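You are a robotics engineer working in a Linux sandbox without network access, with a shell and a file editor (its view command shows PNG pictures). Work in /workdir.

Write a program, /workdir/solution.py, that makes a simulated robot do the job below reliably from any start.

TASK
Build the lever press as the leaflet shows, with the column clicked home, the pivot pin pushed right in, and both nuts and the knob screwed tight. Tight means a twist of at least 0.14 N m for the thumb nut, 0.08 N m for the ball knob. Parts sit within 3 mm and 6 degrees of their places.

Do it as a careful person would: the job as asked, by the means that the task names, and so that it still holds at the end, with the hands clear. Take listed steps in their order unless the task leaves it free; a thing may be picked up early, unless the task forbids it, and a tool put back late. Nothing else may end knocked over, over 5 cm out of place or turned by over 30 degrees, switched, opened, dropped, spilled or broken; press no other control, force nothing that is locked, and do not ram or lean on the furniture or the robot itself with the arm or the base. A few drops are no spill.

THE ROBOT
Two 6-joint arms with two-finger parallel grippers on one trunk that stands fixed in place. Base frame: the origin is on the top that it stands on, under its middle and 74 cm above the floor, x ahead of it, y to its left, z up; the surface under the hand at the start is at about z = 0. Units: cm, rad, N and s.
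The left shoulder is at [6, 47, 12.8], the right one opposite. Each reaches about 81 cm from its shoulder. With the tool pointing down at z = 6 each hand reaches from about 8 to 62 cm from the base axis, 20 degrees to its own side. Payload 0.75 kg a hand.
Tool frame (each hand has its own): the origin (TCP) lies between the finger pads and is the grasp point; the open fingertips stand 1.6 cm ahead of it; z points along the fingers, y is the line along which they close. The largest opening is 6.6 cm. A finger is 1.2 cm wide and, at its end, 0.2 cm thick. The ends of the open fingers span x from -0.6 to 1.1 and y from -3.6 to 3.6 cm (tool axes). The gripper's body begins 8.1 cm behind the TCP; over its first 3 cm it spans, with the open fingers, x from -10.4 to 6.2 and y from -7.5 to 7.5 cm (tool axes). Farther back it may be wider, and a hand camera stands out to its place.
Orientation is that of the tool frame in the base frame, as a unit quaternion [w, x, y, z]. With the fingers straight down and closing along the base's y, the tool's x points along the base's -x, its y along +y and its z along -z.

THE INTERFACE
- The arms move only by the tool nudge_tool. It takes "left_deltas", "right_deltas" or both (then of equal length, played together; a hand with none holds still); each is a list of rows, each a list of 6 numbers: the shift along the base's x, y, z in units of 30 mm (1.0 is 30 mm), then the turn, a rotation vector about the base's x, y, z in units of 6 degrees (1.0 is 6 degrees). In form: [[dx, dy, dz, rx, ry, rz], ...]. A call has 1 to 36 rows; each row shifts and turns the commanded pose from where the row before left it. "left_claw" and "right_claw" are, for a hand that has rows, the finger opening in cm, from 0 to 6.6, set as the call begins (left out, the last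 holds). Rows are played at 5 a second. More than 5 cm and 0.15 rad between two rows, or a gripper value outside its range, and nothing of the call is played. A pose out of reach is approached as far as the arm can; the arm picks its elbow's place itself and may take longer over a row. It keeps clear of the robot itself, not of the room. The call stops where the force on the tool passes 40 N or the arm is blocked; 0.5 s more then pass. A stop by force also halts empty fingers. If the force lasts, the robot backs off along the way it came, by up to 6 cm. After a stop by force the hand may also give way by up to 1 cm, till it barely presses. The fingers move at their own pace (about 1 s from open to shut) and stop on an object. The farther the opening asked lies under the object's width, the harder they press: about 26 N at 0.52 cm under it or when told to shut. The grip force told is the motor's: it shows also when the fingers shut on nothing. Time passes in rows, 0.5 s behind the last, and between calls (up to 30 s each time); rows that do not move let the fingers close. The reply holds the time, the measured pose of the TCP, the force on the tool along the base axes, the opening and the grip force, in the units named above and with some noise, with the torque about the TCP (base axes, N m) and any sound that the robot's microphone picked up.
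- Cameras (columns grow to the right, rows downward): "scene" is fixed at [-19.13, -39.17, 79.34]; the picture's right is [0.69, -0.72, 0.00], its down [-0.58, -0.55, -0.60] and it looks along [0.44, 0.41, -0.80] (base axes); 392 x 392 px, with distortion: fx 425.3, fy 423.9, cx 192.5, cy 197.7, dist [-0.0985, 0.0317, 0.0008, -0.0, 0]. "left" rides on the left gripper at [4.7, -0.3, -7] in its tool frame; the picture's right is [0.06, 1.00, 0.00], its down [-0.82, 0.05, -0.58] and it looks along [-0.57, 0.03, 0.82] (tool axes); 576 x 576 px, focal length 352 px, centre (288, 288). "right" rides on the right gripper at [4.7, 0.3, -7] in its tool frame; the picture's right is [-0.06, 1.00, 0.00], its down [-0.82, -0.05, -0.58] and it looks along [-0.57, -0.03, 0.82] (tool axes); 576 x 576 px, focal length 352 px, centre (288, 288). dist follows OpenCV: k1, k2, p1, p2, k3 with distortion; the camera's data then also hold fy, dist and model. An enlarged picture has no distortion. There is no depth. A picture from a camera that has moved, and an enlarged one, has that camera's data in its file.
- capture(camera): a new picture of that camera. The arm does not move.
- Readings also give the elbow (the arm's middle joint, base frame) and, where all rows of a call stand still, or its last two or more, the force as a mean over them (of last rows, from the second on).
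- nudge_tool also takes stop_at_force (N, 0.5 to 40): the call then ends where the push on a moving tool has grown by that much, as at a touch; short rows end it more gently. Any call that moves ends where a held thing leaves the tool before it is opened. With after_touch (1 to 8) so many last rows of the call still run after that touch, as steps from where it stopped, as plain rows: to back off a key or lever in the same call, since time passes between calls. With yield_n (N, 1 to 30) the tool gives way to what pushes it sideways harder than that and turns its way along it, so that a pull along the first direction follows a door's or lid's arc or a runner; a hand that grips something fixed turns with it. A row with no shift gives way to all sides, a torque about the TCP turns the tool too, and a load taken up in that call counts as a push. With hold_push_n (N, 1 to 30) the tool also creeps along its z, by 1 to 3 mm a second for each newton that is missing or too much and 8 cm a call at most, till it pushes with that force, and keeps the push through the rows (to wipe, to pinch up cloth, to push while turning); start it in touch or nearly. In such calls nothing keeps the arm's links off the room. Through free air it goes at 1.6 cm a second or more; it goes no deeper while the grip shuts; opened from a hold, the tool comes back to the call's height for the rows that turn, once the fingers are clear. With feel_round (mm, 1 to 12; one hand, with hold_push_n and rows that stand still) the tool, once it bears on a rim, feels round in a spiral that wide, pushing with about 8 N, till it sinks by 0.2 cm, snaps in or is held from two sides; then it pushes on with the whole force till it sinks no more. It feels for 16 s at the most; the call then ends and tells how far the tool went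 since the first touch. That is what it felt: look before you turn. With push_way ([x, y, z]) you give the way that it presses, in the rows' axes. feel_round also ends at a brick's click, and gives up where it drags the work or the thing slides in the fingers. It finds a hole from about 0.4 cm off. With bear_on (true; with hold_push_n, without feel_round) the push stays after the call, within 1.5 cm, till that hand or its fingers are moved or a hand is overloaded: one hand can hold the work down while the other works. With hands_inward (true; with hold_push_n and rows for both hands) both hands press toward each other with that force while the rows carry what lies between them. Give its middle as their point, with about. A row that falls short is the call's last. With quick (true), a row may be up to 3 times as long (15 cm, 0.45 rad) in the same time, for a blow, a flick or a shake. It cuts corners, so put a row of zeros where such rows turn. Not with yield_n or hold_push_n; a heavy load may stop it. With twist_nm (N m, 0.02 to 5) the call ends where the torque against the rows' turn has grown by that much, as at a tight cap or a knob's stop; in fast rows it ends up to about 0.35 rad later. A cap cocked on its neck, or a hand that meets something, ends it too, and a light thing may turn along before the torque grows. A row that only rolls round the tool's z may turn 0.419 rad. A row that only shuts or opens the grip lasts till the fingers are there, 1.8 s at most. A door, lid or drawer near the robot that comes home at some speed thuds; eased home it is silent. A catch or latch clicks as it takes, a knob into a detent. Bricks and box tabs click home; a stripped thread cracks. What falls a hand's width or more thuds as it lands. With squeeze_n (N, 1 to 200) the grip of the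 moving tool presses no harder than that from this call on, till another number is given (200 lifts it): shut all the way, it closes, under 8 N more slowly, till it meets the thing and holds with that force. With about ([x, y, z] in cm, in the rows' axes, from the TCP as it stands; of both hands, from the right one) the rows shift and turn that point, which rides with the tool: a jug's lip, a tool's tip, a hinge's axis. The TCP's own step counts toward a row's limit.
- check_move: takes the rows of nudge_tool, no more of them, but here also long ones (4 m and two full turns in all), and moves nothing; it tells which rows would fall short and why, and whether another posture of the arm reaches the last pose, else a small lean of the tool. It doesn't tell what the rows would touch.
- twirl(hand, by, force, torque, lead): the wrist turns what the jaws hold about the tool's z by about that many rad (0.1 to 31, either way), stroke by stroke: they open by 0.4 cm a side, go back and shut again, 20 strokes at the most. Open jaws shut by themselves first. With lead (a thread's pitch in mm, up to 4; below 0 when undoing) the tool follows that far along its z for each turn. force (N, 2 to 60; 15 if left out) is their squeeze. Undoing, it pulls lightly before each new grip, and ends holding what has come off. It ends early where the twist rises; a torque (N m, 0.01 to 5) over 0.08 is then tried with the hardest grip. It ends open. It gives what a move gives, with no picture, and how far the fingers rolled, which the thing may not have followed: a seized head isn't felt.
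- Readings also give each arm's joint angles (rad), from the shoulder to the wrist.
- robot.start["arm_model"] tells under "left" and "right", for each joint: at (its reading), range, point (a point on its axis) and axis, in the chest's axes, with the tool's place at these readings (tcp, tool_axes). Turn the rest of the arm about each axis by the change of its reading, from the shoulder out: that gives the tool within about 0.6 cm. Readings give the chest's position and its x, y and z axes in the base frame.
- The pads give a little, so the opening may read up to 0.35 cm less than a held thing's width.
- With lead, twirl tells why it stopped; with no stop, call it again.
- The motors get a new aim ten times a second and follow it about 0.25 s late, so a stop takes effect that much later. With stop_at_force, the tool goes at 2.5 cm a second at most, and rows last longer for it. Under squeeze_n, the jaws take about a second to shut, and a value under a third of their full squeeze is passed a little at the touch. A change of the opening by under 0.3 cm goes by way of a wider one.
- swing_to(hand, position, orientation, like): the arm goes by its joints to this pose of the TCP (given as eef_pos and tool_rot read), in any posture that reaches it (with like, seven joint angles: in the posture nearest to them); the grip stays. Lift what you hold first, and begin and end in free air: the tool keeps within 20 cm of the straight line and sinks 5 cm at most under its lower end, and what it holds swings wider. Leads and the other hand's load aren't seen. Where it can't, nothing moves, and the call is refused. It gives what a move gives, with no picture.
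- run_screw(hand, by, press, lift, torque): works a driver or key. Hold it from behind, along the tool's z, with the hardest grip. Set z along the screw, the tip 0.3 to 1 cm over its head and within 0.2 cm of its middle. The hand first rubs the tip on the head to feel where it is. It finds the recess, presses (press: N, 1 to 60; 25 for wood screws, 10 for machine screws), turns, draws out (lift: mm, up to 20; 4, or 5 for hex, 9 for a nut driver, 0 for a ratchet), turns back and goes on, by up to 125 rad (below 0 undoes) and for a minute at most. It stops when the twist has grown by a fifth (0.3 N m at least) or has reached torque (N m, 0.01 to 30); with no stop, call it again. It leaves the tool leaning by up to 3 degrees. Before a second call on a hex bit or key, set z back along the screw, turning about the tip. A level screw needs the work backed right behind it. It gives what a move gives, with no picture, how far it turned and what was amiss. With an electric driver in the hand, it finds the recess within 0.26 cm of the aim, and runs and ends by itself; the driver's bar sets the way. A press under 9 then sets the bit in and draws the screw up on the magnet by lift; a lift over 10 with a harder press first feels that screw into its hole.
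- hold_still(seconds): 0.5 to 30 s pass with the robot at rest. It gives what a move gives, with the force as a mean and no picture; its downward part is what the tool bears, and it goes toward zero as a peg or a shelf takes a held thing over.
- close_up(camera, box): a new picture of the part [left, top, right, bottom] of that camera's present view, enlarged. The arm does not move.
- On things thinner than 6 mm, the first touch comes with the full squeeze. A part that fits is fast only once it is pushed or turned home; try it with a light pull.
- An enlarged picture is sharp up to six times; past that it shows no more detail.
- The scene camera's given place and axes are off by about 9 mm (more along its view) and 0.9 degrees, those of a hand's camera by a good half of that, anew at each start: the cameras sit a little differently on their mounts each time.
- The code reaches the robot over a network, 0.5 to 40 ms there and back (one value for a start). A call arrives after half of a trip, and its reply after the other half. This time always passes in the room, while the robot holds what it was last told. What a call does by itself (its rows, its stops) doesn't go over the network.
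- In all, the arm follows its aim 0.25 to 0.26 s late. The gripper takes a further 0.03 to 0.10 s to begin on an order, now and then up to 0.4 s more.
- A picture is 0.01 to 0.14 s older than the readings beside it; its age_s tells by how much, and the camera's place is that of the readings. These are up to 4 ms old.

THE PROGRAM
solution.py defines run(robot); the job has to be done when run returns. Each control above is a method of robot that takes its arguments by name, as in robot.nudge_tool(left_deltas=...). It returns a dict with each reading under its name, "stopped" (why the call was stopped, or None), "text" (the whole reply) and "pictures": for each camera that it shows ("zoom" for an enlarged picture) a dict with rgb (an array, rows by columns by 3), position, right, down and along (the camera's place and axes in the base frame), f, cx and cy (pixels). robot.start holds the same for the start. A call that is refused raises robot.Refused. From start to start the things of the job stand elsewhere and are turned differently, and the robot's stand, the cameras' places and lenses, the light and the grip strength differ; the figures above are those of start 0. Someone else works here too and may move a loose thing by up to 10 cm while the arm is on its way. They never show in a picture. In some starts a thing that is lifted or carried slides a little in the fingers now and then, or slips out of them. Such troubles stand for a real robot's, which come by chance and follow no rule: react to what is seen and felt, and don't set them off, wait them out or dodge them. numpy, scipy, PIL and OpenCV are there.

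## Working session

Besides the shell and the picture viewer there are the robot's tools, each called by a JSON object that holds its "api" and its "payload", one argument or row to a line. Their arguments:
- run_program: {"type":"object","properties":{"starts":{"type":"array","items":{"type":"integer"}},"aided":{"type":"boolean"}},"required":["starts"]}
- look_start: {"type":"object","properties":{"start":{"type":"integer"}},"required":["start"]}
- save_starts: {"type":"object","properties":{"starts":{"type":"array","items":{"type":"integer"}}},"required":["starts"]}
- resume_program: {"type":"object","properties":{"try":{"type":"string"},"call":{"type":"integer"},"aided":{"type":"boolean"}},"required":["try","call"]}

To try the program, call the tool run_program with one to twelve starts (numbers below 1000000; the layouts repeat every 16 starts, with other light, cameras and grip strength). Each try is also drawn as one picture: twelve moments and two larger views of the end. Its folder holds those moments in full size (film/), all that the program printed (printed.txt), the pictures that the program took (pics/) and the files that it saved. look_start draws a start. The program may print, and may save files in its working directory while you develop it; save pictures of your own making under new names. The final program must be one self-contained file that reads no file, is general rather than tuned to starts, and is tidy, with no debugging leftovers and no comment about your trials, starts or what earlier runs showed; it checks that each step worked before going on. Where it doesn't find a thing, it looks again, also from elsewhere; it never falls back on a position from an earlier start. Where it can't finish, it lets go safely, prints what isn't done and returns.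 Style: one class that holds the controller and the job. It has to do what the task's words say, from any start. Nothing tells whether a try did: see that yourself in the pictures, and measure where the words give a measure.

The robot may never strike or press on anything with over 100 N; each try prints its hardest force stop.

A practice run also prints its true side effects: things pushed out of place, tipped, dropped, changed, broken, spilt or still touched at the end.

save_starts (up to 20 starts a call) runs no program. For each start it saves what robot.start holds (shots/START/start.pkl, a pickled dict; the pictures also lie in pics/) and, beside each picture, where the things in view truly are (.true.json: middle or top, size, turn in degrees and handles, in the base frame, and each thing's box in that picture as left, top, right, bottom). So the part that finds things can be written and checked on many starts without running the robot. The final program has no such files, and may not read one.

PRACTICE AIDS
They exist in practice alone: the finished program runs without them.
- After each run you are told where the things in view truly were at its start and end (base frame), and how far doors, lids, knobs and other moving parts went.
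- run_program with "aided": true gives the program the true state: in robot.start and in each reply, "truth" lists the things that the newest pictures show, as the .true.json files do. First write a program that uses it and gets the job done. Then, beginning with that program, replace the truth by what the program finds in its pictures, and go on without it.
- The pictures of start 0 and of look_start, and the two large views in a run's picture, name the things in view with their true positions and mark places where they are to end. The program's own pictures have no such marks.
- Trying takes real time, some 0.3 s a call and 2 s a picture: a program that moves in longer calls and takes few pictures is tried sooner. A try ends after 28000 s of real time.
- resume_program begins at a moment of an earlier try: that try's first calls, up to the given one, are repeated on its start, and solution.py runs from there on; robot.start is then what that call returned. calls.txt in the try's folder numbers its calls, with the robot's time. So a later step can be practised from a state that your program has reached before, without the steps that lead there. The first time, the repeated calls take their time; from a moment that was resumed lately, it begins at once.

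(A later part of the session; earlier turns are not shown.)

```bash
cd /workdir; cat src/a_geom.py src/b_kit.py
```

```text
from contextlib import suppress
from functools import lru_cache
from types import SimpleNamespace

import cv2
import numpy as np
from scipy.spatial import ConvexHull
from scipy.spatial.transform import Rotation

# A plain record that equals only itself.
Bag = type("Bag", (SimpleNamespace,), {"__eq__": object.__eq__, "__hash__": object.__hash__})

# ---------------------------------------------------------------- frames (cm, rad)

PI = np.pi
DEG = PI / 180
X, Y, Z = np.eye(3)
norm = np.linalg.norm


def rot(vector):
    return cv2.Rodrigues(np.asarray(vector, float))[0]


def rotvec(matrix):
    return Rotation.from_matrix(matrix[..., :3, :3]).as_rotvec()


def frame(position=(0, 0, 0), axes=np.eye(3)):
    pose = np.eye(4)
    pose[:3, :3], pose[:3, 3] = axes, position
    return pose


def turn(vector):
    return frame(axes=rot(vector))


def inv(pose):
    return frame(-pose[:3, 3] @ pose[:3, :3], pose[:3, :3].T)


def carry(pose, points):
    return np.asarray(points, float) @ pose[:3, :3].T + pose[:3, 3]


def step(twist):
    return frame(twist[:3], rot(twist[3:]))


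def twist_of(pose):
    return np.concatenate([pose[..., :3, 3], rotvec(pose)], -1)


def adjoint(pose):
    """Takes a twist in the pose's own frame to the frame that the pose is given in."""
    axes = pose[:3, :3]
    return np.block([[axes, np.cross(np.eye(3), pose[:3, 3]) @ axes], [np.zeros((3, 3)), axes]])


def unit(vectors):
    return vectors / np.maximum(norm(vectors, axis=-1, keepdims=True), 1e-12)


def wrap(angle, period=2 * PI):
    return (angle + period / 2) % period - period / 2


def heading(pose):
    return np.arctan2(pose[1, 0], pose[0, 0])


def swing(start, end):
    """The shortest rotation that takes one direction to another, as a vector."""
    axis = np.cross(start, end)
    return unit(axis) * np.arctan2(norm(axis), start @ end)


# ---------------------------------------------------------------- solid models

def square(x, y, *levels):
    """Corners of stacked rectangles, each given as (z, half length, half width)."""
    return np.array([(x + i * a, y + j * b, z) for z, a, b in levels for i in (-1, 1) for j in (-1, 1)])


def lathe(x, y, *levels, sides=28):
    """Corners of stacked circles, each given as (z, radius)."""
    angles = np.arange(sides) * 2 * PI / sides
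    return np.array([(x + r * np.cos(a), y + r * np.sin(a), z) for z, r in levels for a in angles])


def crosswise(x, z, *levels):
    """A lathed solid along y."""
    return lathe(x, z, *levels)[:, [0, 2, 1]]


def slab(outline, half):
    """An outline in x and z, given a thickness along y."""
    return np.array([(x, y, z) for x, z in outline for y in (-half, half)])


def block(x, y, a, b, low, high, radius=0.0):
    """A box with rounded edges."""
    core = square(x, y, (low + radius, a - radius, b - radius), (high - radius, a - radius, b - radius))
    arc = np.array([(np.cos(t), np.sin(t), 0) for t in np.radians([0, 20, 45, 70, 90])])
    rounds = np.vstack([np.roll(arc, k, 1) for k in range(3)]) * radius
    return np.unique(np.vstack([c + rounds * np.sign(c - core.mean(0)) for c in core]).round(6), axis=0)


def make_shape(solids, holes=(), spacing=0.15, ball=None, berth=0.0):
    """A union of convex solids less convex holes, with sample points along all of its edges."""
    planes, rows = [], []
    for index, corners in enumerate([*solids, *holes]):
        hull = ConvexHull(corners)
        planes.append(hull.equations[np.unique(hull.equations.round(4) + 0.0, axis=0, return_index=True)[1]])
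        side = 1 if index < len(solids) else -1
        for face, others in enumerate(hull.neighbors):
            for k, other in enumerate(others):
                one, two = hull.equations[[face, other], :3]
                if other < face or one @ two > 0.9999:
                    continue
                a, b = corners[np.delete(hull.simplices[face], k)]
                length = norm(b - a)
                middle = unit(one + two)
                crease = 1.0 if one @ two < 0.88 else 0.3 * (length > 0.5 and np.sort(abs(middle))[1] > 0.7 and one @ two < 0.95)
                if not crease and length < 0.15:
                    continue
                count = max(1, round(length / spacing))
                for t in (np.arange(count) + 0.5) / count:
                    rows.append([*a + (b - a) * t, *(b - a) / length, *one, *two, *middle * side,
                                 crease, length / count, index])
    rows = np.array(rows)
    corners = np.vstack(solids)
    shape = Bag(solids=list(solids), planes=np.vstack(planes), starts=np.cumsum([0] + [len(p) for p in planes[:-1]]),
                ball=ball, berth=berth, corners=corners[ConvexHull(corners).vertices], low=corners.min(0), high=corners.max(0))
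    shape.middle, shape.radius = (shape.low + shape.high) / 2, norm(shape.high - shape.low) / 2
    across = np.cross(rows[:, 3:6], rows[:, 12:15])
    filled = sum(inside(shape, rows[:, :3] + 0.012 * (np.cos(a) * rows[:, 12:15] + np.sin(a) * across)).astype(int)
                 for a in (np.arange(24) + 0.37) * PI / 12)
    real = (filled > 0) & (filled < 23) & ((abs(filled - 12) > 1) | (rows[:, 15] < 1))
    shape.edges = rows[real & ((rows[:, 15] == 1) | (rows[:, 17] < len(solids)))]
    skin = np.vstack([corners, rows[rows[:, 17] < len(solids), :3]])
    shape.skin = skin[np.unique((skin / (4 * spacing)).round() + 0.0, axis=0, return_index=True)[1]]
    scatter = np.random.default_rng(0).uniform(shape.low, shape.high, (400, 3))
    shape.core = scatter[inside(shape, scatter)][:80]
    return shape


def depths(shape, points):
    """How far the points lie outside each solid and hole (below zero within it)."""
    return np.maximum.reduceat(points @ shape.planes[:, :3].T + shape.planes[:, 3], shape.starts, axis=1)


def inside(shape, points):
    within, count = depths(shape, points) < 0, len(shape.solids)
    return within[:, :count].any(1) & ~within[:, count:].any(1)


def hides(shape, points, eye):
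    """Whether the shape lies between each point and the eye (all in the shape's frame)."""
    span = norm(eye - points, axis=1)[:, None]
    rate = (eye - points) / span @ shape.planes[:, :3].T
    rate[abs(rate) < 1e-9] = 1e-9
    cut = -(points @ shape.planes[:, :3].T + shape.planes[:, 3]) / rate
    enter = np.maximum(np.maximum.reduceat(np.where(rate < 0, cut, -1e9), shape.starts, axis=1), 0.04)
    leave = np.minimum(np.minimum.reduceat(np.where(rate > 0, cut, 1e9), shape.starts, axis=1), span)
    count = len(shape.solids)
    probe = np.hstack([enter[:, :count], leave[:, count:]])[:, :, None] + 0.01
    within = (probe > enter[:, None]) & (probe < leave[:, None])
    return (within[..., :count].any(2) & ~within[..., count:].any(2)).any(1)


def gaps(bodies, obstacles, far=4.0):
    """The free distance from the bodies to each obstacle; both are lists of shapes with their poses."""
    middles = np.array([carry(pose, shape.middle) for shape, pose in obstacles])
    radii, berths = np.array([(shape.radius, shape.berth) for shape, _ in obstacles]).T
    result = far + berths
    for shape, pose in bodies:
        for k in np.flatnonzero(norm(middles - carry(pose, shape.middle), axis=1) < radii + shape.radius + result):
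            other, between = obstacles[k][0], inv(obstacles[k][1]) @ pose
            middle = carry(between, shape.middle)
            if norm(middle - np.clip(middle, other.low, other.high)) < shape.radius + result[k]:
                result[k] = min(result[k], depths(other, carry(between, shape.skin))[:, :len(other.solids)].min(),
                                depths(shape, carry(inv(between), other.skin))[:, :len(shape.solids)].min())
    return result - berths


# ---------------------------------------------------------------- the kit

def bore(x, y, radius, low, high, chamfer):
    """A round hole with a chamfered mouth."""
    return [lathe(x, y, (low, radius), (high - chamfer, radius)),
            lathe(x, y, (high - chamfer, radius), (high, radius + chamfer))]


def pocket(x, a, b, low, high, chamfer):
    """A rectangular hole with a chamfered mouth."""
    return [square(x, 0, (low, a, b), (high - chamfer, a, b)),
            square(x, 0, (high - chamfer, a, b), (high, a + chamfer, b + chamfer))]


def pin_hole(x, z, half):
    """A hole along y, chamfered at both ends."""
    return [crosswise(x, z, (0.1 - half, 0.415), (half - 0.1, 0.415)),
            *(crosswise(x, z, (s * (half - 0.1), 0.415), (s * half, 0.515)) for s in (-1, 1))]


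SHAPES = {
    "base": make_shape(
        [block(0, 0, 9.5, 4.8, 0, 1.4, 0.3), block(-6, 0, 2.2, 2.2, 1.25, 3.8, 0.13), block(6.45, 0, 0.8, 3.6, 1.3, 2.75, 0.1),
         *(lathe(0.5, y, (1.2, 0.29), (3.6, 0.29), (3.7, 0.2)) for y in (-3.2, 3.2))],
        pocket(-6, 1.22, 1.22, 1.4, 3.8, 0.16) + pocket(6.45, 0.27, 2.83, 1.4, 2.75, 0.13), 0.25),
    "plate": make_shape([block(0, 0, 2, 4.4, 0, 1)],
                        pocket(0, 1.13, 1.83, 0, 1, 0.1) + bore(0, -3.2, 0.34, 0, 1, 0.1) + bore(0, 3.2, 0.34, 0, 1, 0.1)),
    "nut": make_shape([lathe(0, 0, (0.4, 1.1), (1.3, 1.1), (1.4, 1.06)), lathe(0, 0, (0, 0.7), (0.4, 0.7))],
                      bore(0, 0, 0.34, 0, 1.4, 0.08)),
    "nest": make_shape([square(0, 0, (0, 1.04, 1.74), (0.06, 1.1, 1.8), (2.33, 1.1, 1.8))],
                       pocket(0, 0.34, 1.35, 1.2, 2.33, 0.06)),
    "guard": make_shape([square(0, 0, (0, 0.24, 2.8), (5.6, 0.24, 2.8), (6, 0.24, 2.4))]),
    "column": make_shape([square(0, 0, (0, 1.15, 1.15), (0.05, 1.2, 1.2), (9, 1.2, 1.2)),
                          square(0, 0, (9, 0.8, 0.8), (11.08, 0.8, 0.8), (11.23, 0.66, 0.66))]),
    "head": make_shape(
        [block(3.25, 0, 5.05, 1.7, 0, 2.4, 0.08), block(2.7, 0, 1.1, 0.635, 2.4, 6.8),
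         *(block(2.7, y, 1.1, 0.3825, 2.3, 8.8, 0.1) for y in (-1.0175, 1.0175))],
        [block(0, 0, 0.825, 0.825, 0, 2.4)] + bore(6.5, 0, 0.925, 0, 2.4, 0.12) + pin_hole(2.7, 7.6, 1.4), 0.2),
    "bush": make_shape([lathe(0, 0, (0, 0.83), (0.07, 0.9), (2.4, 0.9)), lathe(0, 0, (2.4, 1.3), (3.2, 1.3)),
                        lathe(0, 0, (3.2, 0.645), (3.7, 0.645))], bore(0, 0, 0.54, 0, 3.7, 0.08)),
    "spring": make_shape([lathe(0, 0, (0.21, 0.98), (1.99, 0.98))], [lathe(0, 0, (0.21, 0.745), (1.99, 0.745))]),
    "ram": make_shape([lathe(0, 0, (0, 0.4), (0.1, 0.5), (8.6, 0.5)), lathe(0, 0, (8.6, 1.1), (9.6, 1.1))]),
    "lever": make_shape(
        [slab([(-2.2, 0), (-1.23, 0), (-1.13, 0.1), (-1.13, 2), (-2.2, 2)], 0.6), block(0, 0, 1.13, 0.6, 0.4, 2),
         slab([(1.13, 0.1), (1.23, 0), (5.3, 0), (10.8, 1.1), (10.8, 2), (1.13, 2)], 0.6),
         lathe(9.95, 0, (2, 0.39), (3.1, 0.39), (3.2, 0.3))], pin_hole(0, 1.2, 0.6)),
    "pin": make_shape([lathe(0, 0, (-1.8, 1), (0, 1), sides=6)[:, [0, 2, 1]],
                       crosswise(0, 0, (0, 0.4), (2.88, 0.4), (3.1, 0.25))]),
    "knob": make_shape([lathe(0, 0, *((1.22 + 1.5 * np.sin(a), 1.5 * np.cos(a)) for a in np.linspace(-0.95, 1.45, 9)), sides=16)],
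                       ball=(1.22 * Z, 1.47)),
    "holder": make_shape([block(-2.6, 0, 2.2, 3.6, 0, 3), block(2.2, 0, 2.6, 3.6, 0, 1.58)],
                         [lathe(-2.6, 0, (0.4, 0.65), (3, 0.65)), block(2.6, 0, 0.4, 2.97, 0.4, 1.58)], 0.25),
    "leaflet": make_shape([slab([(-9.65, 0.2), (4.5, 26.5), (4.8, 26.35), (-9.35, 0.05)], 21)], spacing=0.5, berth=1.5),
}
SHAPES["spring"].corners = lathe(0, 0, (0, 1), (2.2, 1))  # It rests on its wire ends, beyond the rims that show.


def grip(point, across, width, tilt=0, blind=(0, 0)):
    """Where the pads meet a part, the line along which they close, the tool's best tilt about that line
    in degrees, and the tilts at which the part would hide itself from the hand's camera."""
    return Bag(point=np.array(point, float), across=across, width=width, tilt=tilt, blind=blind)


def kind(colour, turns, grips=(), host=None, places=(), depth=0.0, way=-Z, camera=None, hover=0.35, lead=frame(), falls=()):
    """A part: its turns of symmetry (0 if round), its places on its host, how deep and which way it goes in,
    the side of the host from which that is best watched, how far out and how far askew it is lined up,
    and the sides on which it can come to lie when it falls."""
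    spins = [turn(Z * angle) for angle in np.linspace(0, 2 * PI, turns or 24, endpoint=False)]
    return Bag(colour=colour, turns=turns, spins=spins, grips=grips, host=host, places=[frame(p) for p in places],
               depth=depth, way=way, camera=camera, hover=hover, lead=lead, rests=[-Z, *falls])


def slant(degrees):
    """The way down as a part sees it when it has tipped by that much about its y."""
    return rot(-Y * degrees * DEG) @ -Z


def cocked(degrees, shift):
    """The lever raised by that much about the rear edge of the fork's floor, and shifted along itself."""
    return frame((-1.1, 0, 0.4), rot(-Y * degrees * DEG)) @ frame((1.1 + shift, 0, -0.4))


KINDS = {
    "base": kind("green", 1, [grip((-6, 0, 2.3), X, 4.4)]),
    "plate": kind("dark", 2, [grip((0, 0, 0.8), X, 4), grip((1.565, 0, 0.8), X, 0.87)], "base", [(0.5, 0, 1.4)], 2.3),
    "nut": kind("steel", 0, [grip((0, 0, z), X, 2.2) for z in (0.9, 0.5)], "plate", [(0, -3.2, 1), (0, 3.2, 1)], 1.3,
                falls=[X, Z]),
    "nest": kind("yellow", 2, [grip((0, 0, z), *side) for z in (1.95, 1.15) for side in ((X, 2.2), (Y, 3.6))],
                 "plate", [(0, 0, 0)], 1.0, hover=1.6, falls=[X, Y, Z]),
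    "guard": kind("yellow", 2, [grip((0, 0, 5), X, 0.5), grip((0, 0, 4.8), Y, 5.6), grip((0.45, 0, 3.4), Y, 5.6),
                                grip((0.45, 0, 3), Z, 6)], "base", [(6.45, 0, 1.4)], 1.4, falls=[X]),
    "column": kind("steel", 4, [grip((0, 0, 10.2), X, 1.6), grip((0, 0, 5.5), X, 2.4)], "base", [(-6, 0, 1.4)], 2.4,
                   camera=-X, falls=[X]),
    "head": kind("green", 1, [grip((2.7, 0, 7.4), Y, 2.8), grip((2.7, 0, 4.2), X, 2.2), grip((2.7, 0, 3.4), Y, 2.8)],
                 "column", [(0, 0, 9)], 2.25, camera=-X, falls=[Y, -Y, slant(125), slant(-118)]),
    "bush": kind("yellow", 0, [grip((0, 0, 3.1), X, 2.6), grip((0, 0, 2.7), X, 2.6), grip((0, 0, 1), X, 1.8)],
                 "head", [(6.5, 0, 0)], 2.4, camera=X, falls=[slant(80.3), Z]),
    "spring": kind("blue", 0, [grip((0, 0, z), X, 2) for z in (1.4, 1.1)], "head", [(6.5, 0, 3.2)], 0.5, camera=X,
                   falls=[X]),
    "ram": kind("steel", 0, [grip((0, 0, 9.2), X, 2.2, -8, (0, 50)), grip((0, 0, 6.6), X, 1, -8, (0, 50))],
                "head", [(6.5, 0, -3.2)], 8.6, camera=X, falls=[slant(86)]),
    "lever": kind("red", 1, [grip((3.5, 0, 1.2), Y, 1.2, 4), grip((5.9, 0, 1.03), Z, 1.95, 90)], "head", [(2.7, 0, 6.4)], 2.0,
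                  camera=-X, lead=frame(0.2 * Z) @ cocked(6, -0.45), falls=[Y, -Y]),
    "pin": kind("steel", 1, [grip((0, -1.1, 0.05), X, 2, 15), grip((0, 0.65, 0), Y, 4.9)], "head", [(2.7, -1.4, 7.6)], 3.1,
                way=Y, camera=-Y, falls=[-Y]),
    "knob": kind("dark", 0, [grip((0, 0, 1.25), X, 2.9)], "lever", [(9.95, 0, 2)], 1.2, camera=X, falls=[X]),
    "holder": kind("wood", 1),
    "leaflet": kind("steel", 1),
}
PLAINEST_FIRST = "base leaflet head lever holder spring nest bush knob plate column pin nut ram guard".split()
TWISTS = {"nut": 0.14, "knob": 0.08}
IN_HOLDER = {"ram": frame((-2.6, 0, 0.4)), "guard": frame((2.6, 0, 0.4))}


def resting(shape, down, yaw, place):
    """The pose of a shape that lies on the table with its middle over that place."""
    axes = rot(Z * yaw) @ (rot(X * PI) if down[2] > 0.99 else rot(swing(down, -Z)))
    return frame([*(place[:2] - (axes @ shape.middle)[:2]), -(shape.corners @ axes[2]).min()], axes)


def leanings(turns):
    """Ways down, about 20 degrees apart, for a part that leans on something."""
    return [rot(Z * yaw) @ slant(tip) for tip in range(20, 180, 20)
            for yaw in (np.arange(0, 2 * PI / turns, 0.4 / np.sin(tip * DEG)) if turns else [0])]
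```

```bash
cd /workdir; cat src/h_steps.py
```

```text
    # ------------------------------------------------------------ the steps of the job

    def screw(self, arm, thing, home):
        """Runs the load down its thread in long strokes, then feels its way on until it is well tight."""
        width, tight, tool = arm.opening, TWISTS[thing.name] + 0.105, frame(0.3 * Z * (thing.turned == 0)) @ home
        limit, twist, firm = thing.turned + 60, 0.0, 0
        while firm < 2:
            if thing.turned > limit:
                raise Setback(f"the {thing.name} does not take on its thread")
            if arm.side * arm.goal[5] > 2.79:
                tool = home
                self.set_claw(arm, width + 1.0, 2)
                self.spin(arm, tool, -2.8)
                arm.bias[:5] += 0.4 * np.clip(arm.goal - arm.joints, -0.01, 0.01)[:5]
                self.set_claw(arm, 0, 2)
                if abs(arm.opening - width) > 0.5:
                    raise Setback(f"the {thing.name} has left its stud")
            roll = arm.side * arm.goal[5]
            stride = min(max(33 - thing.turned, 0.06 if twist > 0.6 * tight else 0.2), 2.8 - roll)
            twist, thing.turned = self.spin(arm, tool, roll + stride), thing.turned + stride
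            firm = (firm + 1) * (twist > tight)
            if twist > 0.1:
                self.note("@", round(thing.turned, 2), round(twist, 2), (arm.tool - home)[:3, 3], arm.opening, self.true(thing))

    def seat(self, arm, thing, home):
        """Lets the load go home a stretch at a time, wiggling it on where it sticks. Gives how far it stays out."""
        way, pushes = self.named[thing.kind.host].pose[:3, :3] @ thing.kind.way, [5, 8, 11]
        left = (home - arm.tool)[:3, 3] @ way
        while left > 0.12 and pushes:
            aim = left - 1.7 if left > 1.8 else -0.3
            self.glide(arm, frame(-aim * way) @ home, 0.4, free=False)
            left = (home - arm.tool)[:3, 3] @ way
            self.note("left", (arm.tool - home)[:3, 3], self.true(thing))
            if left > max(aim + 0.45, 0.12):
                self.wiggle(arm, frame(-max(left - 0.4, 0) * way) @ home, way, pushes.pop(0))
                hold, left = arm.hold, (home - arm.tool)[:3, 3] @ way
                self.check_hold(self.look(arm))
                if norm(rotvec(inv(hold) @ arm.hold)) > 0.1:
                    raise Setback(f"the {thing.name} has turned in the fingers")
                self.note("wiggled", (arm.tool - home)[:3, 3], self.true(thing))
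            elif aim < 0:
                break
        return left

    def click(self, arm, home):
        """Presses the column down, harder each time, until its catch is heard."""
        for push in (6, 10, 15, 20):
            if not self.clicked:
                self.wiggle(arm, frame(-0.2 * Z) @ home, -Z, push)

    def hook(self, arm, thing, home):
        """Lowers the lever tail first behind its place, draws it on until its notch catches on the fork, and lays it down.
        The hand does not turn back with it, so the drag of the pads keeps its tail down."""
        tool, pad = home @ cocked(18, -0.45) @ inv(arm.hold), carry(inv(arm.hold), PAD)
        self.glide(arm, frame(0.5 * Z) @ tool, 0.3, free=False)
        self.note("cocked", carry(inv(home), carry(arm.tool, PAD)) - carry(cocked(18, -0.45), pad), self.true(thing))
        if self.seat(arm, thing, tool) > 0.4:
            raise Setback("the lever sticks in the fork")
        for stage in (cocked(13, 0.25), cocked(6, 0.25), cocked(-1, 0.1)):
            self.glide(arm, frame(carry(home @ stage, pad) - carry(tool, PAD)) @ tool, 0.15, free=False)
            self.note("hook", carry(inv(home), carry(arm.tool, PAD)) - carry(stage, pad), self.true(thing))

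    def push(self, arm, thing, home):
        """Pushes the pin on by stages, watching how far it has truly gone in, since the press leans when it sticks."""
        way, snags = self.named[thing.kind.host].pose[:3, :3] @ thing.kind.way, 0
        aim = thing.gap = (home - arm.tool)[:3, 3] @ way
        while (thing.gap > SEATED or thing.gap - aim < 0.75) and snags < 5:
            if thing.gap - aim > 0.9:
                snags, aim = snags + 1, thing.gap - 0.4
                self.wiggle(arm, frame(-aim * way) @ home, way, min(2 + snags, 6), 2 + 0.4 * snags)
            else:
                aim = max(aim - 1.0, min(aim - 0.25, -0.5))
                self.glide(arm, frame(-aim * way) @ home, 0.25, free=False)
            felt = (home - arm.tool)[:3, 3] @ way
            thing.gap = min(self.shortfall(self.look(arm), thing), felt + 0.6)
            self.note("push", np.array([aim, felt, thing.gap]), self.true(thing))
        if not self.fast(thing):
            self.named["lever"].done = False
            raise Setback("the pin sticks")

    def slide_base(self):
        """Slides the base, which is too heavy to lift, to where the arms can best work on it."""
        base, route = self.named["base"], self.base_route()
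        grips = self.grips_at(base, base.pose, self.grips(base)) if route else []
        for plan in grips:
            tools = [pose @ plan.turns[0] @ inv(plan.hold.pose) for pose in route]
            if all(in_range(joints_for(plan.arm, tool)) and gaps(hand_bodies(tool, 6), self.scenery(base)).min() > 0.5 for tool in tools):
                arm, plan.take = plan.arm, plan.turns[0]
                self.grasp(base, plan)
                level = frame(0.2 * Z)
                for tool in tools:
                    self.glide(arm, level @ tool, 0.4, free=False)
                lag = np.clip(twist_of(inv(arm.tool) @ tools[-1]), -2, 2) * [1, 1, 0, 0, 0, 1]
                self.glide(arm, level @ tools[-1] @ step(0.8 * lag), 0.4, free=False)
                self.let_go(arm)
                self.note("slid", len(route), (base.pose - route[-1])[:3, 3], heading(base.pose @ inv(route[-1])) / DEG)
                base.pose = resting(base.shape, -Z, heading(base.pose), carry(base.pose, base.shape.middle))
                if self.spot(view := self.look(arm), base) is None:
                    raise self.lose(view, base)
                return

    def advance(self, thing):
        """Takes a part one move nearer to being fitted: to a handier spot, or into its place."""
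        host, depth = self.named[thing.kind.host], thing.kind.depth
        started = thing.host is host and (self.fast(thing) or thing.gap < depth - 0.3 and thing.name != "lever")
        plan, toppled = self.plan(thing), thing.pose[2, 2] < 0.9
        arm, way = plan.arm, host.pose[:3, :3] @ thing.kind.way
        self.note("=====", thing.name, arm.name, round(plan.cost, 1), (plan.hold.rank, plan.hold.tilt), plan.stop is not None and plan.stop[:3, 2:].T.ravel(), started)
        thing.tried.append((plan.hold.rank, plan.hold.tilt))
        self.grasp(thing, plan)
        if started:
            home, arm.exit = frame(thing.gap * way) @ arm.tool @ arm.hold, -way * (depth + 0.5)
        else:
            self.lift(arm, toppled)
            if plan.stop is not None:
                self.put_down(arm, plan.stop)
                thing.tried, thing.lost = thing.tried[:-1], toppled
                return
            home = self.enter(thing, plan)
        tool = home @ inv(arm.hold)
        if thing.name in TWISTS:
            self.screw(arm, thing, tool)
        elif thing.name == "lever":
            self.hook(arm, thing, home @ inv(thing.kind.lead))
        elif thing.name == "pin":
            self.push(arm, thing, tool)
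        elif self.seat(arm, thing, tool) > max(depth - 1.0, 0.35):
            raise Setback(f"the {thing.name} sticks on its way in")
        elif thing.name == "column":
            self.click(arm, tool)
        thing.worked = self.clicked or thing.name != "column"
        self.let_go(arm)
        self.inspect(thing)
        if not thing.done:
            raise Setback(f"the {thing.name} is not home")
        self.save(thing.name)

    def fast(self, thing):
        """Whether a part may be held by its thread or its catch, so that it must not be pulled."""
        return thing.turned > 3 or thing.name == "column" and self.clicked or thing.name == "pin" and thing.gap < 1.6

    def free_hand(self, arm):
        """After a setback: leaves a part that is fast where it is, puts any other load down, and rises clear."""
        thing, arm.goal, arm.bias = arm.load, arm.joints, np.clip(arm.bias, -0.008, 0.008)
        self.aim_at(arm, arm.joints)
        if thing:
            self.set_claw(arm, 0)
            if arm.opening < 0.15 or arm.exit.any() and self.fast(thing) or thing.name == "base":
                thing.lost = True
                self.let_go(arm)
                thing.pose = resting(thing.shape, -Z, heading(thing.pose), carry(thing.pose, thing.shape.middle))
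            else:
                self.glide(arm, frame(arm.exit) @ arm.tool, 0.4, free=False)
                arm.exit = 0 * Z
                self.put_down(arm)
        else:
            self.set_claw(arm, arm.opening + 1.0 * (arm.claw == 0), 2)
            self.glide(arm, arm.tool @ frame(-3 * Z * (arm.tool[2, 3] < 24)), 0.6, free=False)
            self.rise(arm, 6)

    def recover(self, thing):
        """Frees the hands. After trouble at the press it finds the base afresh and checks the last part that was fitted."""
        base, before, was_near = self.named["base"], self.parts[self.parts.index(thing) - 1], thing.near
        for arm in self.arms:
            self.free_hand(arm)
        base.lost |= any(part.lost and part.near for part in self.parts)
        for missing in (base, self.root(thing), thing):
            self.locate(missing)
        if was_near and before.done and not thing.near:
            self.inspect(before)

    def locate(self, thing):
        """Finds a missing thing: at its place on the press if it had come near that, or else wherever it lies."""
        if thing.lost and thing.near:
            self.inspect(thing)
        if thing.lost:
            thing.host, home = None, thing.pose
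            self.seek(thing)
            miss = (inv(home) @ thing.pose)[:3, 3]
            thing.near = thing.near and norm(miss) < 0.6 and thing.pose[2, 2] > 0.99
            if thing.near:
                thing.host, thing.gap = self.named[thing.kind.host], abs(miss @ thing.kind.way)
            else:
                thing.turned = 0.0

    def build(self):
        base, attempts, troubled = self.named["base"], [], False
        while (thing := next((part for part in self.parts if not part.done), None)) and attempts.count(thing) < 20:
            attempts.append(thing)
            try:
                if troubled or base.lost or self.root(thing).lost or thing.lost:
                    self.recover(thing)
                    troubled = False
                elif not base.done:
                    base.done = True
                    self.slide_base()
                else:
                    self.advance(thing)
                    if thing.done and thing.name == "knob":
                        self.inspect(self.named["pin"])
            except (Setback, self.robot.Refused) as why:
                print(f"Setback: {why}.")
                self.note("SETBACK", why)
                troubled = True
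        self.finish([part.name for part in self.parts if not part.done])

    def finish(self, missing):
        """Lets go, takes both hands clear and says what is left to do."""
        for action in (self.free_hand, self.park):
            for arm in self.arms:
                try:
                    action(arm)
                except (Setback, self.robot.Refused) as why:
                    print(f"While clearing away, {why}.")
        print(f"Not fitted: {', '.join(missing)}." if missing else "The press is built.")


def run(robot):
    builder = PressBuilder(robot)
    builder.survey()
    builder.build()
```

```bash
cd /workdir; cat src/d_arm.py src/e_control.py
```

```text
# ---------------------------------------------------------------- the robot's body and kinematics

UPPER, FORE, HAND, CRANK = np.hypot(30, 5.95), 30.0, 19.99, np.arctan2(5.95, 30)
LOWEST = np.array([-2.9, -1.6, 0.62, -2.8, 0.3, -2.95])
HIGHEST = np.array([2.9, 1.15, 2.9, 2.8, 2.12, 2.95])
STRETCHED = 0.85
MIDDLE = np.array([0.9, 0.1, 1.5, 0, 1.5, 0])
PACE = np.array([0.06, 0.05, 0.07, 0.09, 0.09, 0.11])
ARM_SPREAD = np.array([0.008, 0.008, 0.008, 0.04, 0.04, 0.04, *[0.006] * 6, 0.4, 0.25, 0.3, 0.005, 0.005])
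MOUNT_SPREAD = np.array([0.3, 0.3, 0.75, 0.006, 0.006, 0.006])
SLACK = np.array([0.06, 0.06, 0.06, 0.003, 0.003, 0.003])
HOLD_SPREAD = np.array([0.1, 0.03, 0.1, 0.012, 0.03, 0.012])
FOLLOW_SPREAD = np.array([0.06, 0.06, 0.06, 0.005, 0.005, 0.008])
STIFFNESS = np.array([120, 130, 550, 60, 150, 30]) * 145
PAD = np.array([0.3, 0, 1.0])

FINGERS = [make_shape([np.array([(x, s * y, z) for z, xs, ys in [(1.6, (-0.1, 0.89), (0, 0.18)), (-5, (-2.45, 2.26), (0.644, 2.91))]
                                 for x in xs for y in ys])], spacing=0.2) for s in (-1, 1)]
CARRIAGE = make_shape([block(0.2, 0, 3.2, 1.6, -8.2, -5)], spacing=0.4)
PALM = make_shape([block(0, 0, 2.5, 7.6, -10.5, -8.1), block(4.5, 0, 1.9, 2.2, -12, -6.6),
                   block(-6.8, 0, 5, 3.2, -15, -9.5), block(0, 0, 4, 4, -24, -10)], spacing=0.4)
LINK = make_shape([block(0, 0, 4.5, 4.5, -3, 32)], spacing=0.8)
FOOT = make_shape([lathe(0, 0, (0, 11), (1, 11), sides=8) @ rot(Z * PI / 8), lathe(0, 0, (0, 7.6), (17, 7.6), sides=12),
                   block(-10.5, 0, 9, 4, 0, 5.2)], spacing=0.6)
POST = make_shape([lathe(0, 0, (0, 5.6), (4.2, 5.6), (8, 4), (11.5, 3), sides=12),
                   np.vstack([lathe(0, 0, (11, 2.3), sides=8), lathe(-20, 0, (55, 2.5), sides=8)])], spacing=0.5)
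TABLE = make_shape([block(27.5, 0, 44.5, 60, -10, 0)], spacing=10)
WORKTOP = Bag(solids=[square(27, 0, (0, 43, 60))])


def links(arm, joints):
    """Frames of the upper arm, the forearm and the tool, and the joints' axes."""
    waist = rot(Z * arm.side * joints[0])
    upper = frame(arm.shoulder, waist @ rot(Y * (joints[1] + CRANK)))
    fore = frame(carry(upper, Z * UPPER), waist @ rot(Y * (joints[1] + joints[2])))
    rolled = fore[:3, :3] @ rot(Z * arm.side * joints[3])
    hand = rolled @ rot(Y * joints[4]) @ rot(Z * arm.side * joints[5])
    tool = frame(carry(fore, Z * FORE) + hand[:, 2] * HAND, hand)
    axes = [arm.side * Z, waist[:, 1], waist[:, 1], arm.side * rolled[:, 2], rolled[:, 1], arm.side * hand[:, 2]]
    return upper, fore, tool, np.array(axes)


def forward(arm, joints):
    return links(arm, joints)[2]


def jacobian(arm, joints):
    """The tool's twist, in its own axes, for a turn of each joint."""
    _, fore, tool, axes = links(arm, joints)
    pivots = np.array([arm.shoulder] * 2 + [fore[:3, 3]] + [carry(fore, Z * FORE)] * 3)
    return np.hstack([np.cross(axes, tool[:3, 3] - pivots) @ tool[:3, :3], axes @ tool[:3, :3]]).T


def backward(arm, tool):
    """Joint angles for a tool pose, with the elbow up."""
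    wrist = carry(tool, -Z * HAND) - arm.shoulder
    bend = np.arccos(np.clip((wrist @ wrist - UPPER ** 2 - FORE ** 2) / (2 * UPPER * FORE), -1, 1))
    waist = np.arctan2(wrist[1], wrist[0])
    lean = np.arctan2(norm(wrist[:2]), wrist[2]) - np.arctan2(FORE * np.sin(bend), UPPER + FORE * np.cos(bend))
    hand = (rot(Z * waist) @ rot(Y * (lean + bend))).T @ tool[:3, :3]
    return np.array([arm.side * waist, lean - CRANK, bend + CRANK, arm.side * np.arctan2(hand[1, 2], hand[0, 2]),
                     np.arccos(np.clip(hand[2, 2], -1, 1)), arm.side * np.arctan2(hand[2, 1], -hand[2, 0])])


def stand(arm):
    """How the arm's foot is truly shifted and tilted. The errors are joint offsets, joint gains, shift and tilt."""
    return frame(arm.shoulder + arm.errors[12:15], rot([*arm.errors[15:17], 0])) @ frame(-arm.shoulder)


def true_joints(arm, joints):
    return joints + arm.errors[:6] + arm.errors[6:12] * (joints - MIDDLE)


def tool_at(arm, joints):
    """Where the tool truly is at these joint readings."""
    return stand(arm) @ forward(arm, true_joints(arm, joints))


def joints_for(arm, tool):
    """The joint readings that truly bring the tool to this pose."""
    return (backward(arm, inv(stand(arm)) @ tool) - arm.errors[:6] + arm.errors[6:12] * MIDDLE) / (1 + arm.errors[6:12])


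def eye_jacobian(arm, joints):
    """The camera's twist, in its own axes, for a change of each error of the arm and of the mount."""
    turning = adjoint(inv(arm.mount)) @ jacobian(arm, true_joints(arm, joints))
    footing = adjoint(inv(tool_at(arm, joints) @ arm.mount) @ frame(arm.shoulder))[:, :5]
    return np.hstack([turning, turning * (joints - MIDDLE), footing, np.eye(6)])


def in_range(joints):
    return bool(np.all((joints > LOWEST) & (joints < HIGHEST)))


def strain(joints):
    """How near the joints come to their limits, in one posture or several. A stretched elbow counts most."""
    nearness = np.exp((LOWEST - joints) / 0.15) * [1, 1, 5, 1, 1, 1] + np.exp((joints - HIGHEST) / 0.15)
    return nearness.reshape(-1, 6).max(0).sum()


def finger_bodies(tool, opening):
    return [(finger, tool @ frame(Y * side * opening / 2)) for finger, side in zip(FINGERS, (-1, 1))]


def hand_bodies(tool, opening):
    return [*finger_bodies(tool, opening), (PALM, tool),
            *((CARRIAGE, tool @ frame(Y * side * (opening / 2 + 1.6))) for side in (-1, 1))]


def arm_bodies(arm, joints, opening=None):
    tool = tool_at(arm, joints)
    load = [(arm.load.shape, tool @ arm.hold)] if arm.load else []
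    return [*hand_bodies(tool, opening or arm.opening), (LINK, links(arm, joints)[1]), *load]


def off_table(tool, opening):
    """Whether the hand keeps off the table; the fingertips may just touch it."""
    return all(carry(pose, shape.corners)[:, 2].min() > (-0.15 if shape in FINGERS else 0.5)
               for shape, pose in hand_bodies(tool, opening))


def pivot(vector):
    """A turn about the middle of the pads."""
    return frame(PAD, rot(vector)) @ frame(-PAD)


@lru_cache
def holds(name):
    """Ways to hold a part. Each has the part's pose in the tool's frame and tells how the part can rest when held so."""
    entry, shape, found = KINDS[name], SHAPES[name], []
    rests = [resting(shape, down, 0, 0 * Z) for down in entry.rests]
    for rank, way in enumerate(entry.grips):
        for across in (way.across, -way.across)[:1 + (entry.turns == 1 or way.point[:2].any())]:
            for tilt in (0, 8, -8, 16, -16, *range(30, 181, 10), *range(-30, -180, -10)):
                ahead = rot(across * tilt * DEG) @ (-X if across[2] else -Z)
                tool = frame(way.point, np.column_stack([np.cross(across, ahead), across, ahead]))
                tool, opening = tool @ frame(-PAD * [tilt != 0 or name not in TWISTS, 1, 1]), min(way.width + 1.5, 6.6)
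                if not way.blind[0] < tilt < way.blind[1] and gaps(hand_bodies(tool, way.width + 0.6), [(shape, frame())]) > 0:
                    lies = {k for k, pose in enumerate(rests) if any(off_table(pose @ spin @ tool, opening) for spin in entry.spins)}
                    found.append(Bag(pose=inv(tool), width=way.width, opening=opening, tilt=tilt, rank=rank, lies=lies,
                                     askew=abs(abs(tilt) - way.tilt if across[2] else tilt - way.tilt)))
    return found


def polar_pose(arm, bearing, reach, height, lean=0, roll=0, bank=0):
    """A tool pose given round the shoulder; the angles are in degrees and the bearing grows toward the other arm."""
    outward = turn(Z * arm.side * bearing * DEG)
    attitude = turn(X * bank * DEG) @ turn(Y * (180 - lean) * DEG) @ turn(Z * arm.side * roll * DEG)
    return frame(arm.shoulder * [1, 1, 0]) @ outward @ frame([reach, 0, height]) @ attitude


def drawn_in(arm, tool, height, reach):
    """Joint angles for the tool raised to that height and drawn within that reach, or nearer if it must be."""
    outward = (tool[:3, 3] - arm.shoulder) * [1, 1, 0]
    for radius in np.arange(min(reach, norm(outward)), 0, -1.0):
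        joints = joints_for(arm, frame(unit(outward) * radius - outward + Z * max(height - tool[2, 3], 0)) @ tool)
        if joints[2] > STRETCHED:
            break
    return np.clip(joints, LOWEST, HIGHEST)


def joint_line(start, end, pace=1.0):
    count = int(np.max(abs(end - start) / PACE) / pace) + 1
    return list(np.linspace(start, end, count + 1)[1:])


def straight_line(arm, start, end, stride=1.2):
    """Joint angles along a straight move of the tool, about `stride` cm apart."""
    change = twist_of(inv(start) @ end)
    count = int(max(norm(change[:3]), 15 * norm(change[3:])) / stride) + 1
    return [joints_for(arm, start @ step(change * (k + 1) / count)) for k in range(count)]


def row_between(start, end):
    return np.array([*(end[:3, 3] - start[:3, 3]) / 3, *rotvec(end @ inv(start)) / (6 * DEG)])


def servo_lead(joints, sense):
    """How far each motor's aim must lie from its joint, against weight and friction, when moving in that sense."""
    reach = UPPER * np.sin(joints[1] + CRANK) + FORE * np.sin(joints[1] + joints[2])
    weight = np.array([0, -0.63 * (reach - 8.5), -7, 0, 0, 0])
    friction = np.array([2, 4 + 0.28 * reach, 2, 2.5, 3, 1.5])
    return (weight + friction * sense) / 1000


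# ---------------------------------------------------------------- the controller and the job

SEATED = 0.16
UNSEEN = frame((25, 0, 1000))
PARK = (30, 19, 27, -5)
SURVEY = [(62, 37, 25), (68, 38, 24, -5, -95), (64, 38, 24, 10, 95), (86, 29, 27, 0, -20), (125, 19, 27, -5),
          (95, 19, 27, -5), (65, 19, 27, -5), (42, 35, 26, 5, 15), (14, 36, 26, 5, -15), (0, 19, 27, -5), PARK]


class Setback(Exception):
    """A step did not work out and may be tried again."""


class PressBuilder:
    def __init__(self, robot):
        self.robot, self.clicked = robot, False
        start = robot.start
        self.arms = [Bag(name=name, side=side, shoulder=np.add(start["arm_model"][name]["point"][1], start["chest position"]),
                         errors=np.zeros(17), sense=np.zeros(6), bias=np.zeros(6), drag=np.zeros(6), load=None, claw=6.6, exit=0 * Z)
                     for name, side in (("left", -1), ("right", 1))]
        self.read(start)
        for arm in self.arms:
            arm.goal, arm.aim = arm.joints, forward(arm, arm.joints)
            picture = start["pictures"][arm.name]
            axes = rot(rotvec(np.column_stack([picture[key] for key in ("right", "down", "along")])))
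            arm.mount = inv(arm.aim) @ frame(picture["position"], axes)
            arm.lens = lens_of(picture)
        self.things = [Bag(name=name, kind=entry, shape=SHAPES[name], seat=seat, pose=UNSEEN, host=None,
                           lost=True, near=False, worked=False, done=False, gap=np.inf, turned=0.0, tried=[])
                       for name, entry in KINDS.items() for seat in entry.places or [None]]
        self.parts = [thing for thing in self.things if thing.kind.host]
        self.named = {thing.name: thing for thing in self.things}
        for name, seat in IN_HOLDER.items():
            self.attach(self.named[name], self.named["holder"], seat)

    # ------------------------------------------------------------ moving the joints

    def ask(self, control, **arguments):
        """Calls the robot and listens for the column's catch."""
        reply = getattr(self.robot, control)(**arguments)
        self.clicked |= any(sound in reply["text"].partition("heard")[2] for sound in ("snap", "click"))
        return reply

    def read(self, reply):
        """Takes in the readings; the TCP's place refines the coarser joint angles."""
        self.reply = reply
        for arm in self.arms:
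            coarse = np.delete(reply[f"{arm.name}_joint angles"], 2)
            tool = forward(arm, coarse)
            lever = tool[:3, :3] @ jacobian(arm, coarse)[:3]
            miss = reply[f"{arm.name}_eef_pos"] - tool[:3, 3]
            arm.joints = coarse + lever.T @ np.linalg.solve(lever @ lever.T + 300 * np.eye(3), miss)
            arm.opening = reply[f"{arm.name}_width"]
            arm.tool = tool_at(arm, arm.joints)

    def play(self, arm, orders):
        """Sends the motors' aims as rows. Tells whether all of them were played."""
        rows = []
        for order in orders:
            aim, pieces = forward(arm, order), 2
            while pieces > 1:
                row = row_between(arm.aim, aim)
                rolling = max(norm(row[:3]), norm(np.cross(row[3:], aim[:3, 2]))) < 0.03
                pieces = int(max(norm(row[:3]), norm(row[3:])) / (3.9 if rolling else 1.4)) + 1
                row = (row / pieces).round(2)
                rows.append(row.tolist())
                arm.aim = frame(arm.aim[:3, 3] + 3 * row[:3], rot(row[3:] * 6 * DEG) @ arm.aim[:3, :3])
        for first in range(0, len(rows), 36):
            self.read(self.ask("nudge_tool", **{f"{arm.name}_deltas": rows[first:first + 36], f"{arm.name}_claw": arm.claw}))
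            if self.reply["stopped"]:
                lost = "left the tool" in self.reply["stopped"]
                arm.goal, arm.aim = arm.joints, forward(arm, arm.joints + servo_lead(arm.joints, 0) + arm.bias)
                self.aim_at(arm, arm.joints)
                if lost and arm.load:
                    raise Setback(f"the {arm.load.name} slipped out of the fingers")
                return False
        return True

    def aim_at(self, arm, joints):
        """Goes a short way by the joints, which lands more exactly than rows do and sets the motors' aim anew."""
        sense = np.clip((joints - arm.goal) / 0.004, -1, 1)
        aim = forward(arm, joints + servo_lead(joints, sense) + arm.bias + arm.drag * sense)
        quaternion = np.roll(Rotation.from_matrix(aim[:3, :3]).as_quat(), 1)
        try:
            self.read(self.ask("swing_to", hand=arm.name, position=aim[:3, 3].tolist(), orientation=quaternion.tolist(),
                               like=np.insert(joints, 2, 0).tolist()))
        except self.robot.Refused as why:
            self.note("refused", why)
            return False
        arm.goal, arm.sense, arm.aim = joints, sense, aim
        return True

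    def allowed(self, arm, path, alone=False):
        """Whether the robot would let the arm follow these joint angles, now or once the other arm has left it alone."""
        poses = [arm.aim] + [forward(arm, joints) for joints in path[::-(len(path) // 30 + 1)][::-1]]
        try:
            reply = self.ask("check_move", **{f"{arm.name}_deltas": [row_between(*two).tolist() for two in zip(poses, poses[1:])]})
        except self.robot.Refused:
            return False
        return "fall short" not in reply["text"] or alone and "other arm" in reply["text"]

    def drive(self, arm, path, free=True, force=(0, 0, 0)):
        """Follows joint angles, leading each motor by its sag and friction; in free air it learns these."""
        orders, stroke = [], np.ptp([arm.goal, *path], axis=0)
        for joints, push in zip(path, np.broadcast_to(force, (len(path), 3))):
            arm.goal, arm.sense = joints, np.clip(arm.sense + (joints - arm.goal) / 0.004, -1, 1)
            press = push @ arm.tool[:3, :3] @ jacobian(arm, joints)[:3] / STIFFNESS
            orders.append(joints + servo_lead(joints, arm.sense) + arm.bias + arm.drag * arm.sense + press)
        start = arm.tool
        if not self.play(arm, orders + orders[-1:]) and free:
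            if norm((arm.tool - start)[:3, 3]) < 1 or arm.joints[2] > 1.3:
                raise Setback(f"the {arm.name} arm was stopped on its way")
            # In a stretched arm the joints' friction alone can read as an overload.
            rest = path[np.argmin(norm(path - arm.joints, axis=1)):]
            self.drive(arm, [joints for a, b in zip([arm.joints, *rest], rest) for joints in joint_line(a, b, 0.3)])
        elif free:
            miss = np.clip(arm.goal - arm.joints, -0.03, 0.03) * (stroke > 0.009)
            arm.bias = arm.bias + 0.5 * miss
            arm.drag = np.clip(arm.drag + 0.2 * miss * arm.sense, -0.004, 0.008)

    def settle(self, arm, goal, point=PAD, within=(0.06, 0.15), back=Z, tries=8):
        """Brings a point of the tool within (sideways, upright) cm of its goal. The joints stick, so each try
        draws back and comes in afresh from the same side, with what the last one taught."""
        start, end = joints_for(arm, frame(0.9 * back) @ goal), joints_for(arm, goal)
        away = start - np.where(end - start > -0.002, 0.016, -0.016) * [1, 0.5, 1, 1, 1, 1]
        for count in range(tries):
            miss, twist = carry(goal, point) - carry(arm.tool, point), rotvec(inv(goal) @ arm.tool)
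            if max(norm(miss[:2]) / within[0], abs(miss[2]) / within[1], norm(twist) / 0.013) < 1 + 0.15 * count:
                return
            self.drive(arm, [start, away], free=False)
            if not self.aim_at(arm, end):
                self.drive(arm, joint_line(arm.goal, end, 0.2), free=False)
            arm.bias = arm.bias + (0.4 if count else 0.7) * np.clip(end - arm.joints, -0.015, 0.015)

    def glide(self, arm, goal, stride=0.8, free=True):
        """Moves the tool in a straight line."""
        self.drive(arm, straight_line(arm, tool_at(arm, arm.goal), goal, stride), free)

    def wiggle(self, arm, goal, way, push, sway=3.0, roll=0.02):
        """Pushes toward a pose with about that force (N), swaying and rolling a little so that nothing sticks."""
        joints, angles = joints_for(arm, goal), np.arange(16) * PI / 3
        size = np.minimum(np.minimum(angles + 1, angles[::-1]) / 3, 1)
        circle = np.column_stack([np.cos(angles), np.sin(angles), 0 * angles]) * size[:, None] @ rot(swing(Z, way + 1e-6)).T
        arm.goal, arm.sense = joints, np.zeros(6)
        self.drive(arm, joints + np.outer(roll * size * np.sin(1.5 * angles), np.eye(6)[5]), free=False, force=sway * circle + push * way)

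    def spin(self, arm, tool, roll):
        """Rolls the wrist to that angle, clockwise from behind, with the tool at that place. Gives the twist
        (N m) that the wrist then bears, from its torque and from how far it trails."""
        joints, start, end = joints_for(arm, tool), arm.goal[5], arm.side * roll
        path = [np.append(joints[:5], angle) for angle in np.linspace(start, end, int(abs(end - start) / 0.35) + 2)]
        arm.goal, arm.sense = path[0], np.zeros(6)
        self.drive(arm, path, free=False)
        torque = -np.dot(self.reply[f"{arm.name}_ft_torque"], arm.tool[:3, 2]) - 0.06
        return (torque + 14 * arm.side * (arm.goal - arm.joints)[5]) / 2

    def set_claw(self, arm, opening, rows=4):
        arm.claw = float(min(opening, 6.6))
        self.read(self.ask("nudge_tool", **{f"{arm.name}_deltas": [[0] * 6] * rows, f"{arm.name}_claw": arm.claw}))

    def route(self, arm, goal):
        """The shortest of several ways to a tool pose, over or round things, that keeps clear of them; or None."""
        other, end = self.arms[arm is self.arms[0]], joints_for(arm, goal)
        obstacles = self.scenery() + [(TABLE, frame())] + arm_bodies(other, other.joints)
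        need = np.minimum(*(gaps(arm_bodies(arm, joints), obstacles, 3.0) for joints in (arm.joints, end))) - 0.3
        paths = []
        for height, reach in [(h, r) for r in (70, 36, 24) for h in (0, 10, 15, 20, 25, 29, 33)]:
            stops = [arm.goal, *(drawn_in(arm, tool, height, r) for tool, r in
                                 ((arm.tool, 70), (arm.tool, reach), (goal, reach), (goal, 70))), end]
            paths.append([joints for a, b in zip(stops, stops[1:]) for joints in joint_line(a, b)])
        best = Bag(room=-1.5, path=None)
        for path in sorted(paths, key=len):
            room = 0.0
            for joints in path:
                left = gaps(arm_bodies(arm, joints), obstacles, 3.0)
                room = min(room, np.where(left < np.minimum(need, 0.8), -9, left - need).min())
                if room <= best.room:
                    break
            if room > best.room and self.allowed(arm, path):
                best = Bag(room=room, path=path)
                if room == 0:
                    break
        return best.path

    def travel(self, arm, goal):
        path = self.route(arm, goal)
        if path is None:
            raise Setback(f"the {arm.name} arm has no clear way")
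        self.drive(arm, path)

    def rise(self, arm, height):
        """Lifts the hand by that much, or up to where it is clear of everything."""
        if arm.tool[2, 3] < 25:
            self.drive(arm, joint_line(arm.goal, drawn_in(arm, arm.tool, min(arm.tool[2, 3] + height, 26), 70), 0.5), free=False)

    def park(self, arm):
        goal = polar_pose(arm, *PARK)
        if norm(arm.tool[:3, 3] - goal[:3, 3]) > 5:
            self.travel(arm, goal)

    def make_way(self, arm):
        self.park(self.arms[arm is self.arms[0]])
```

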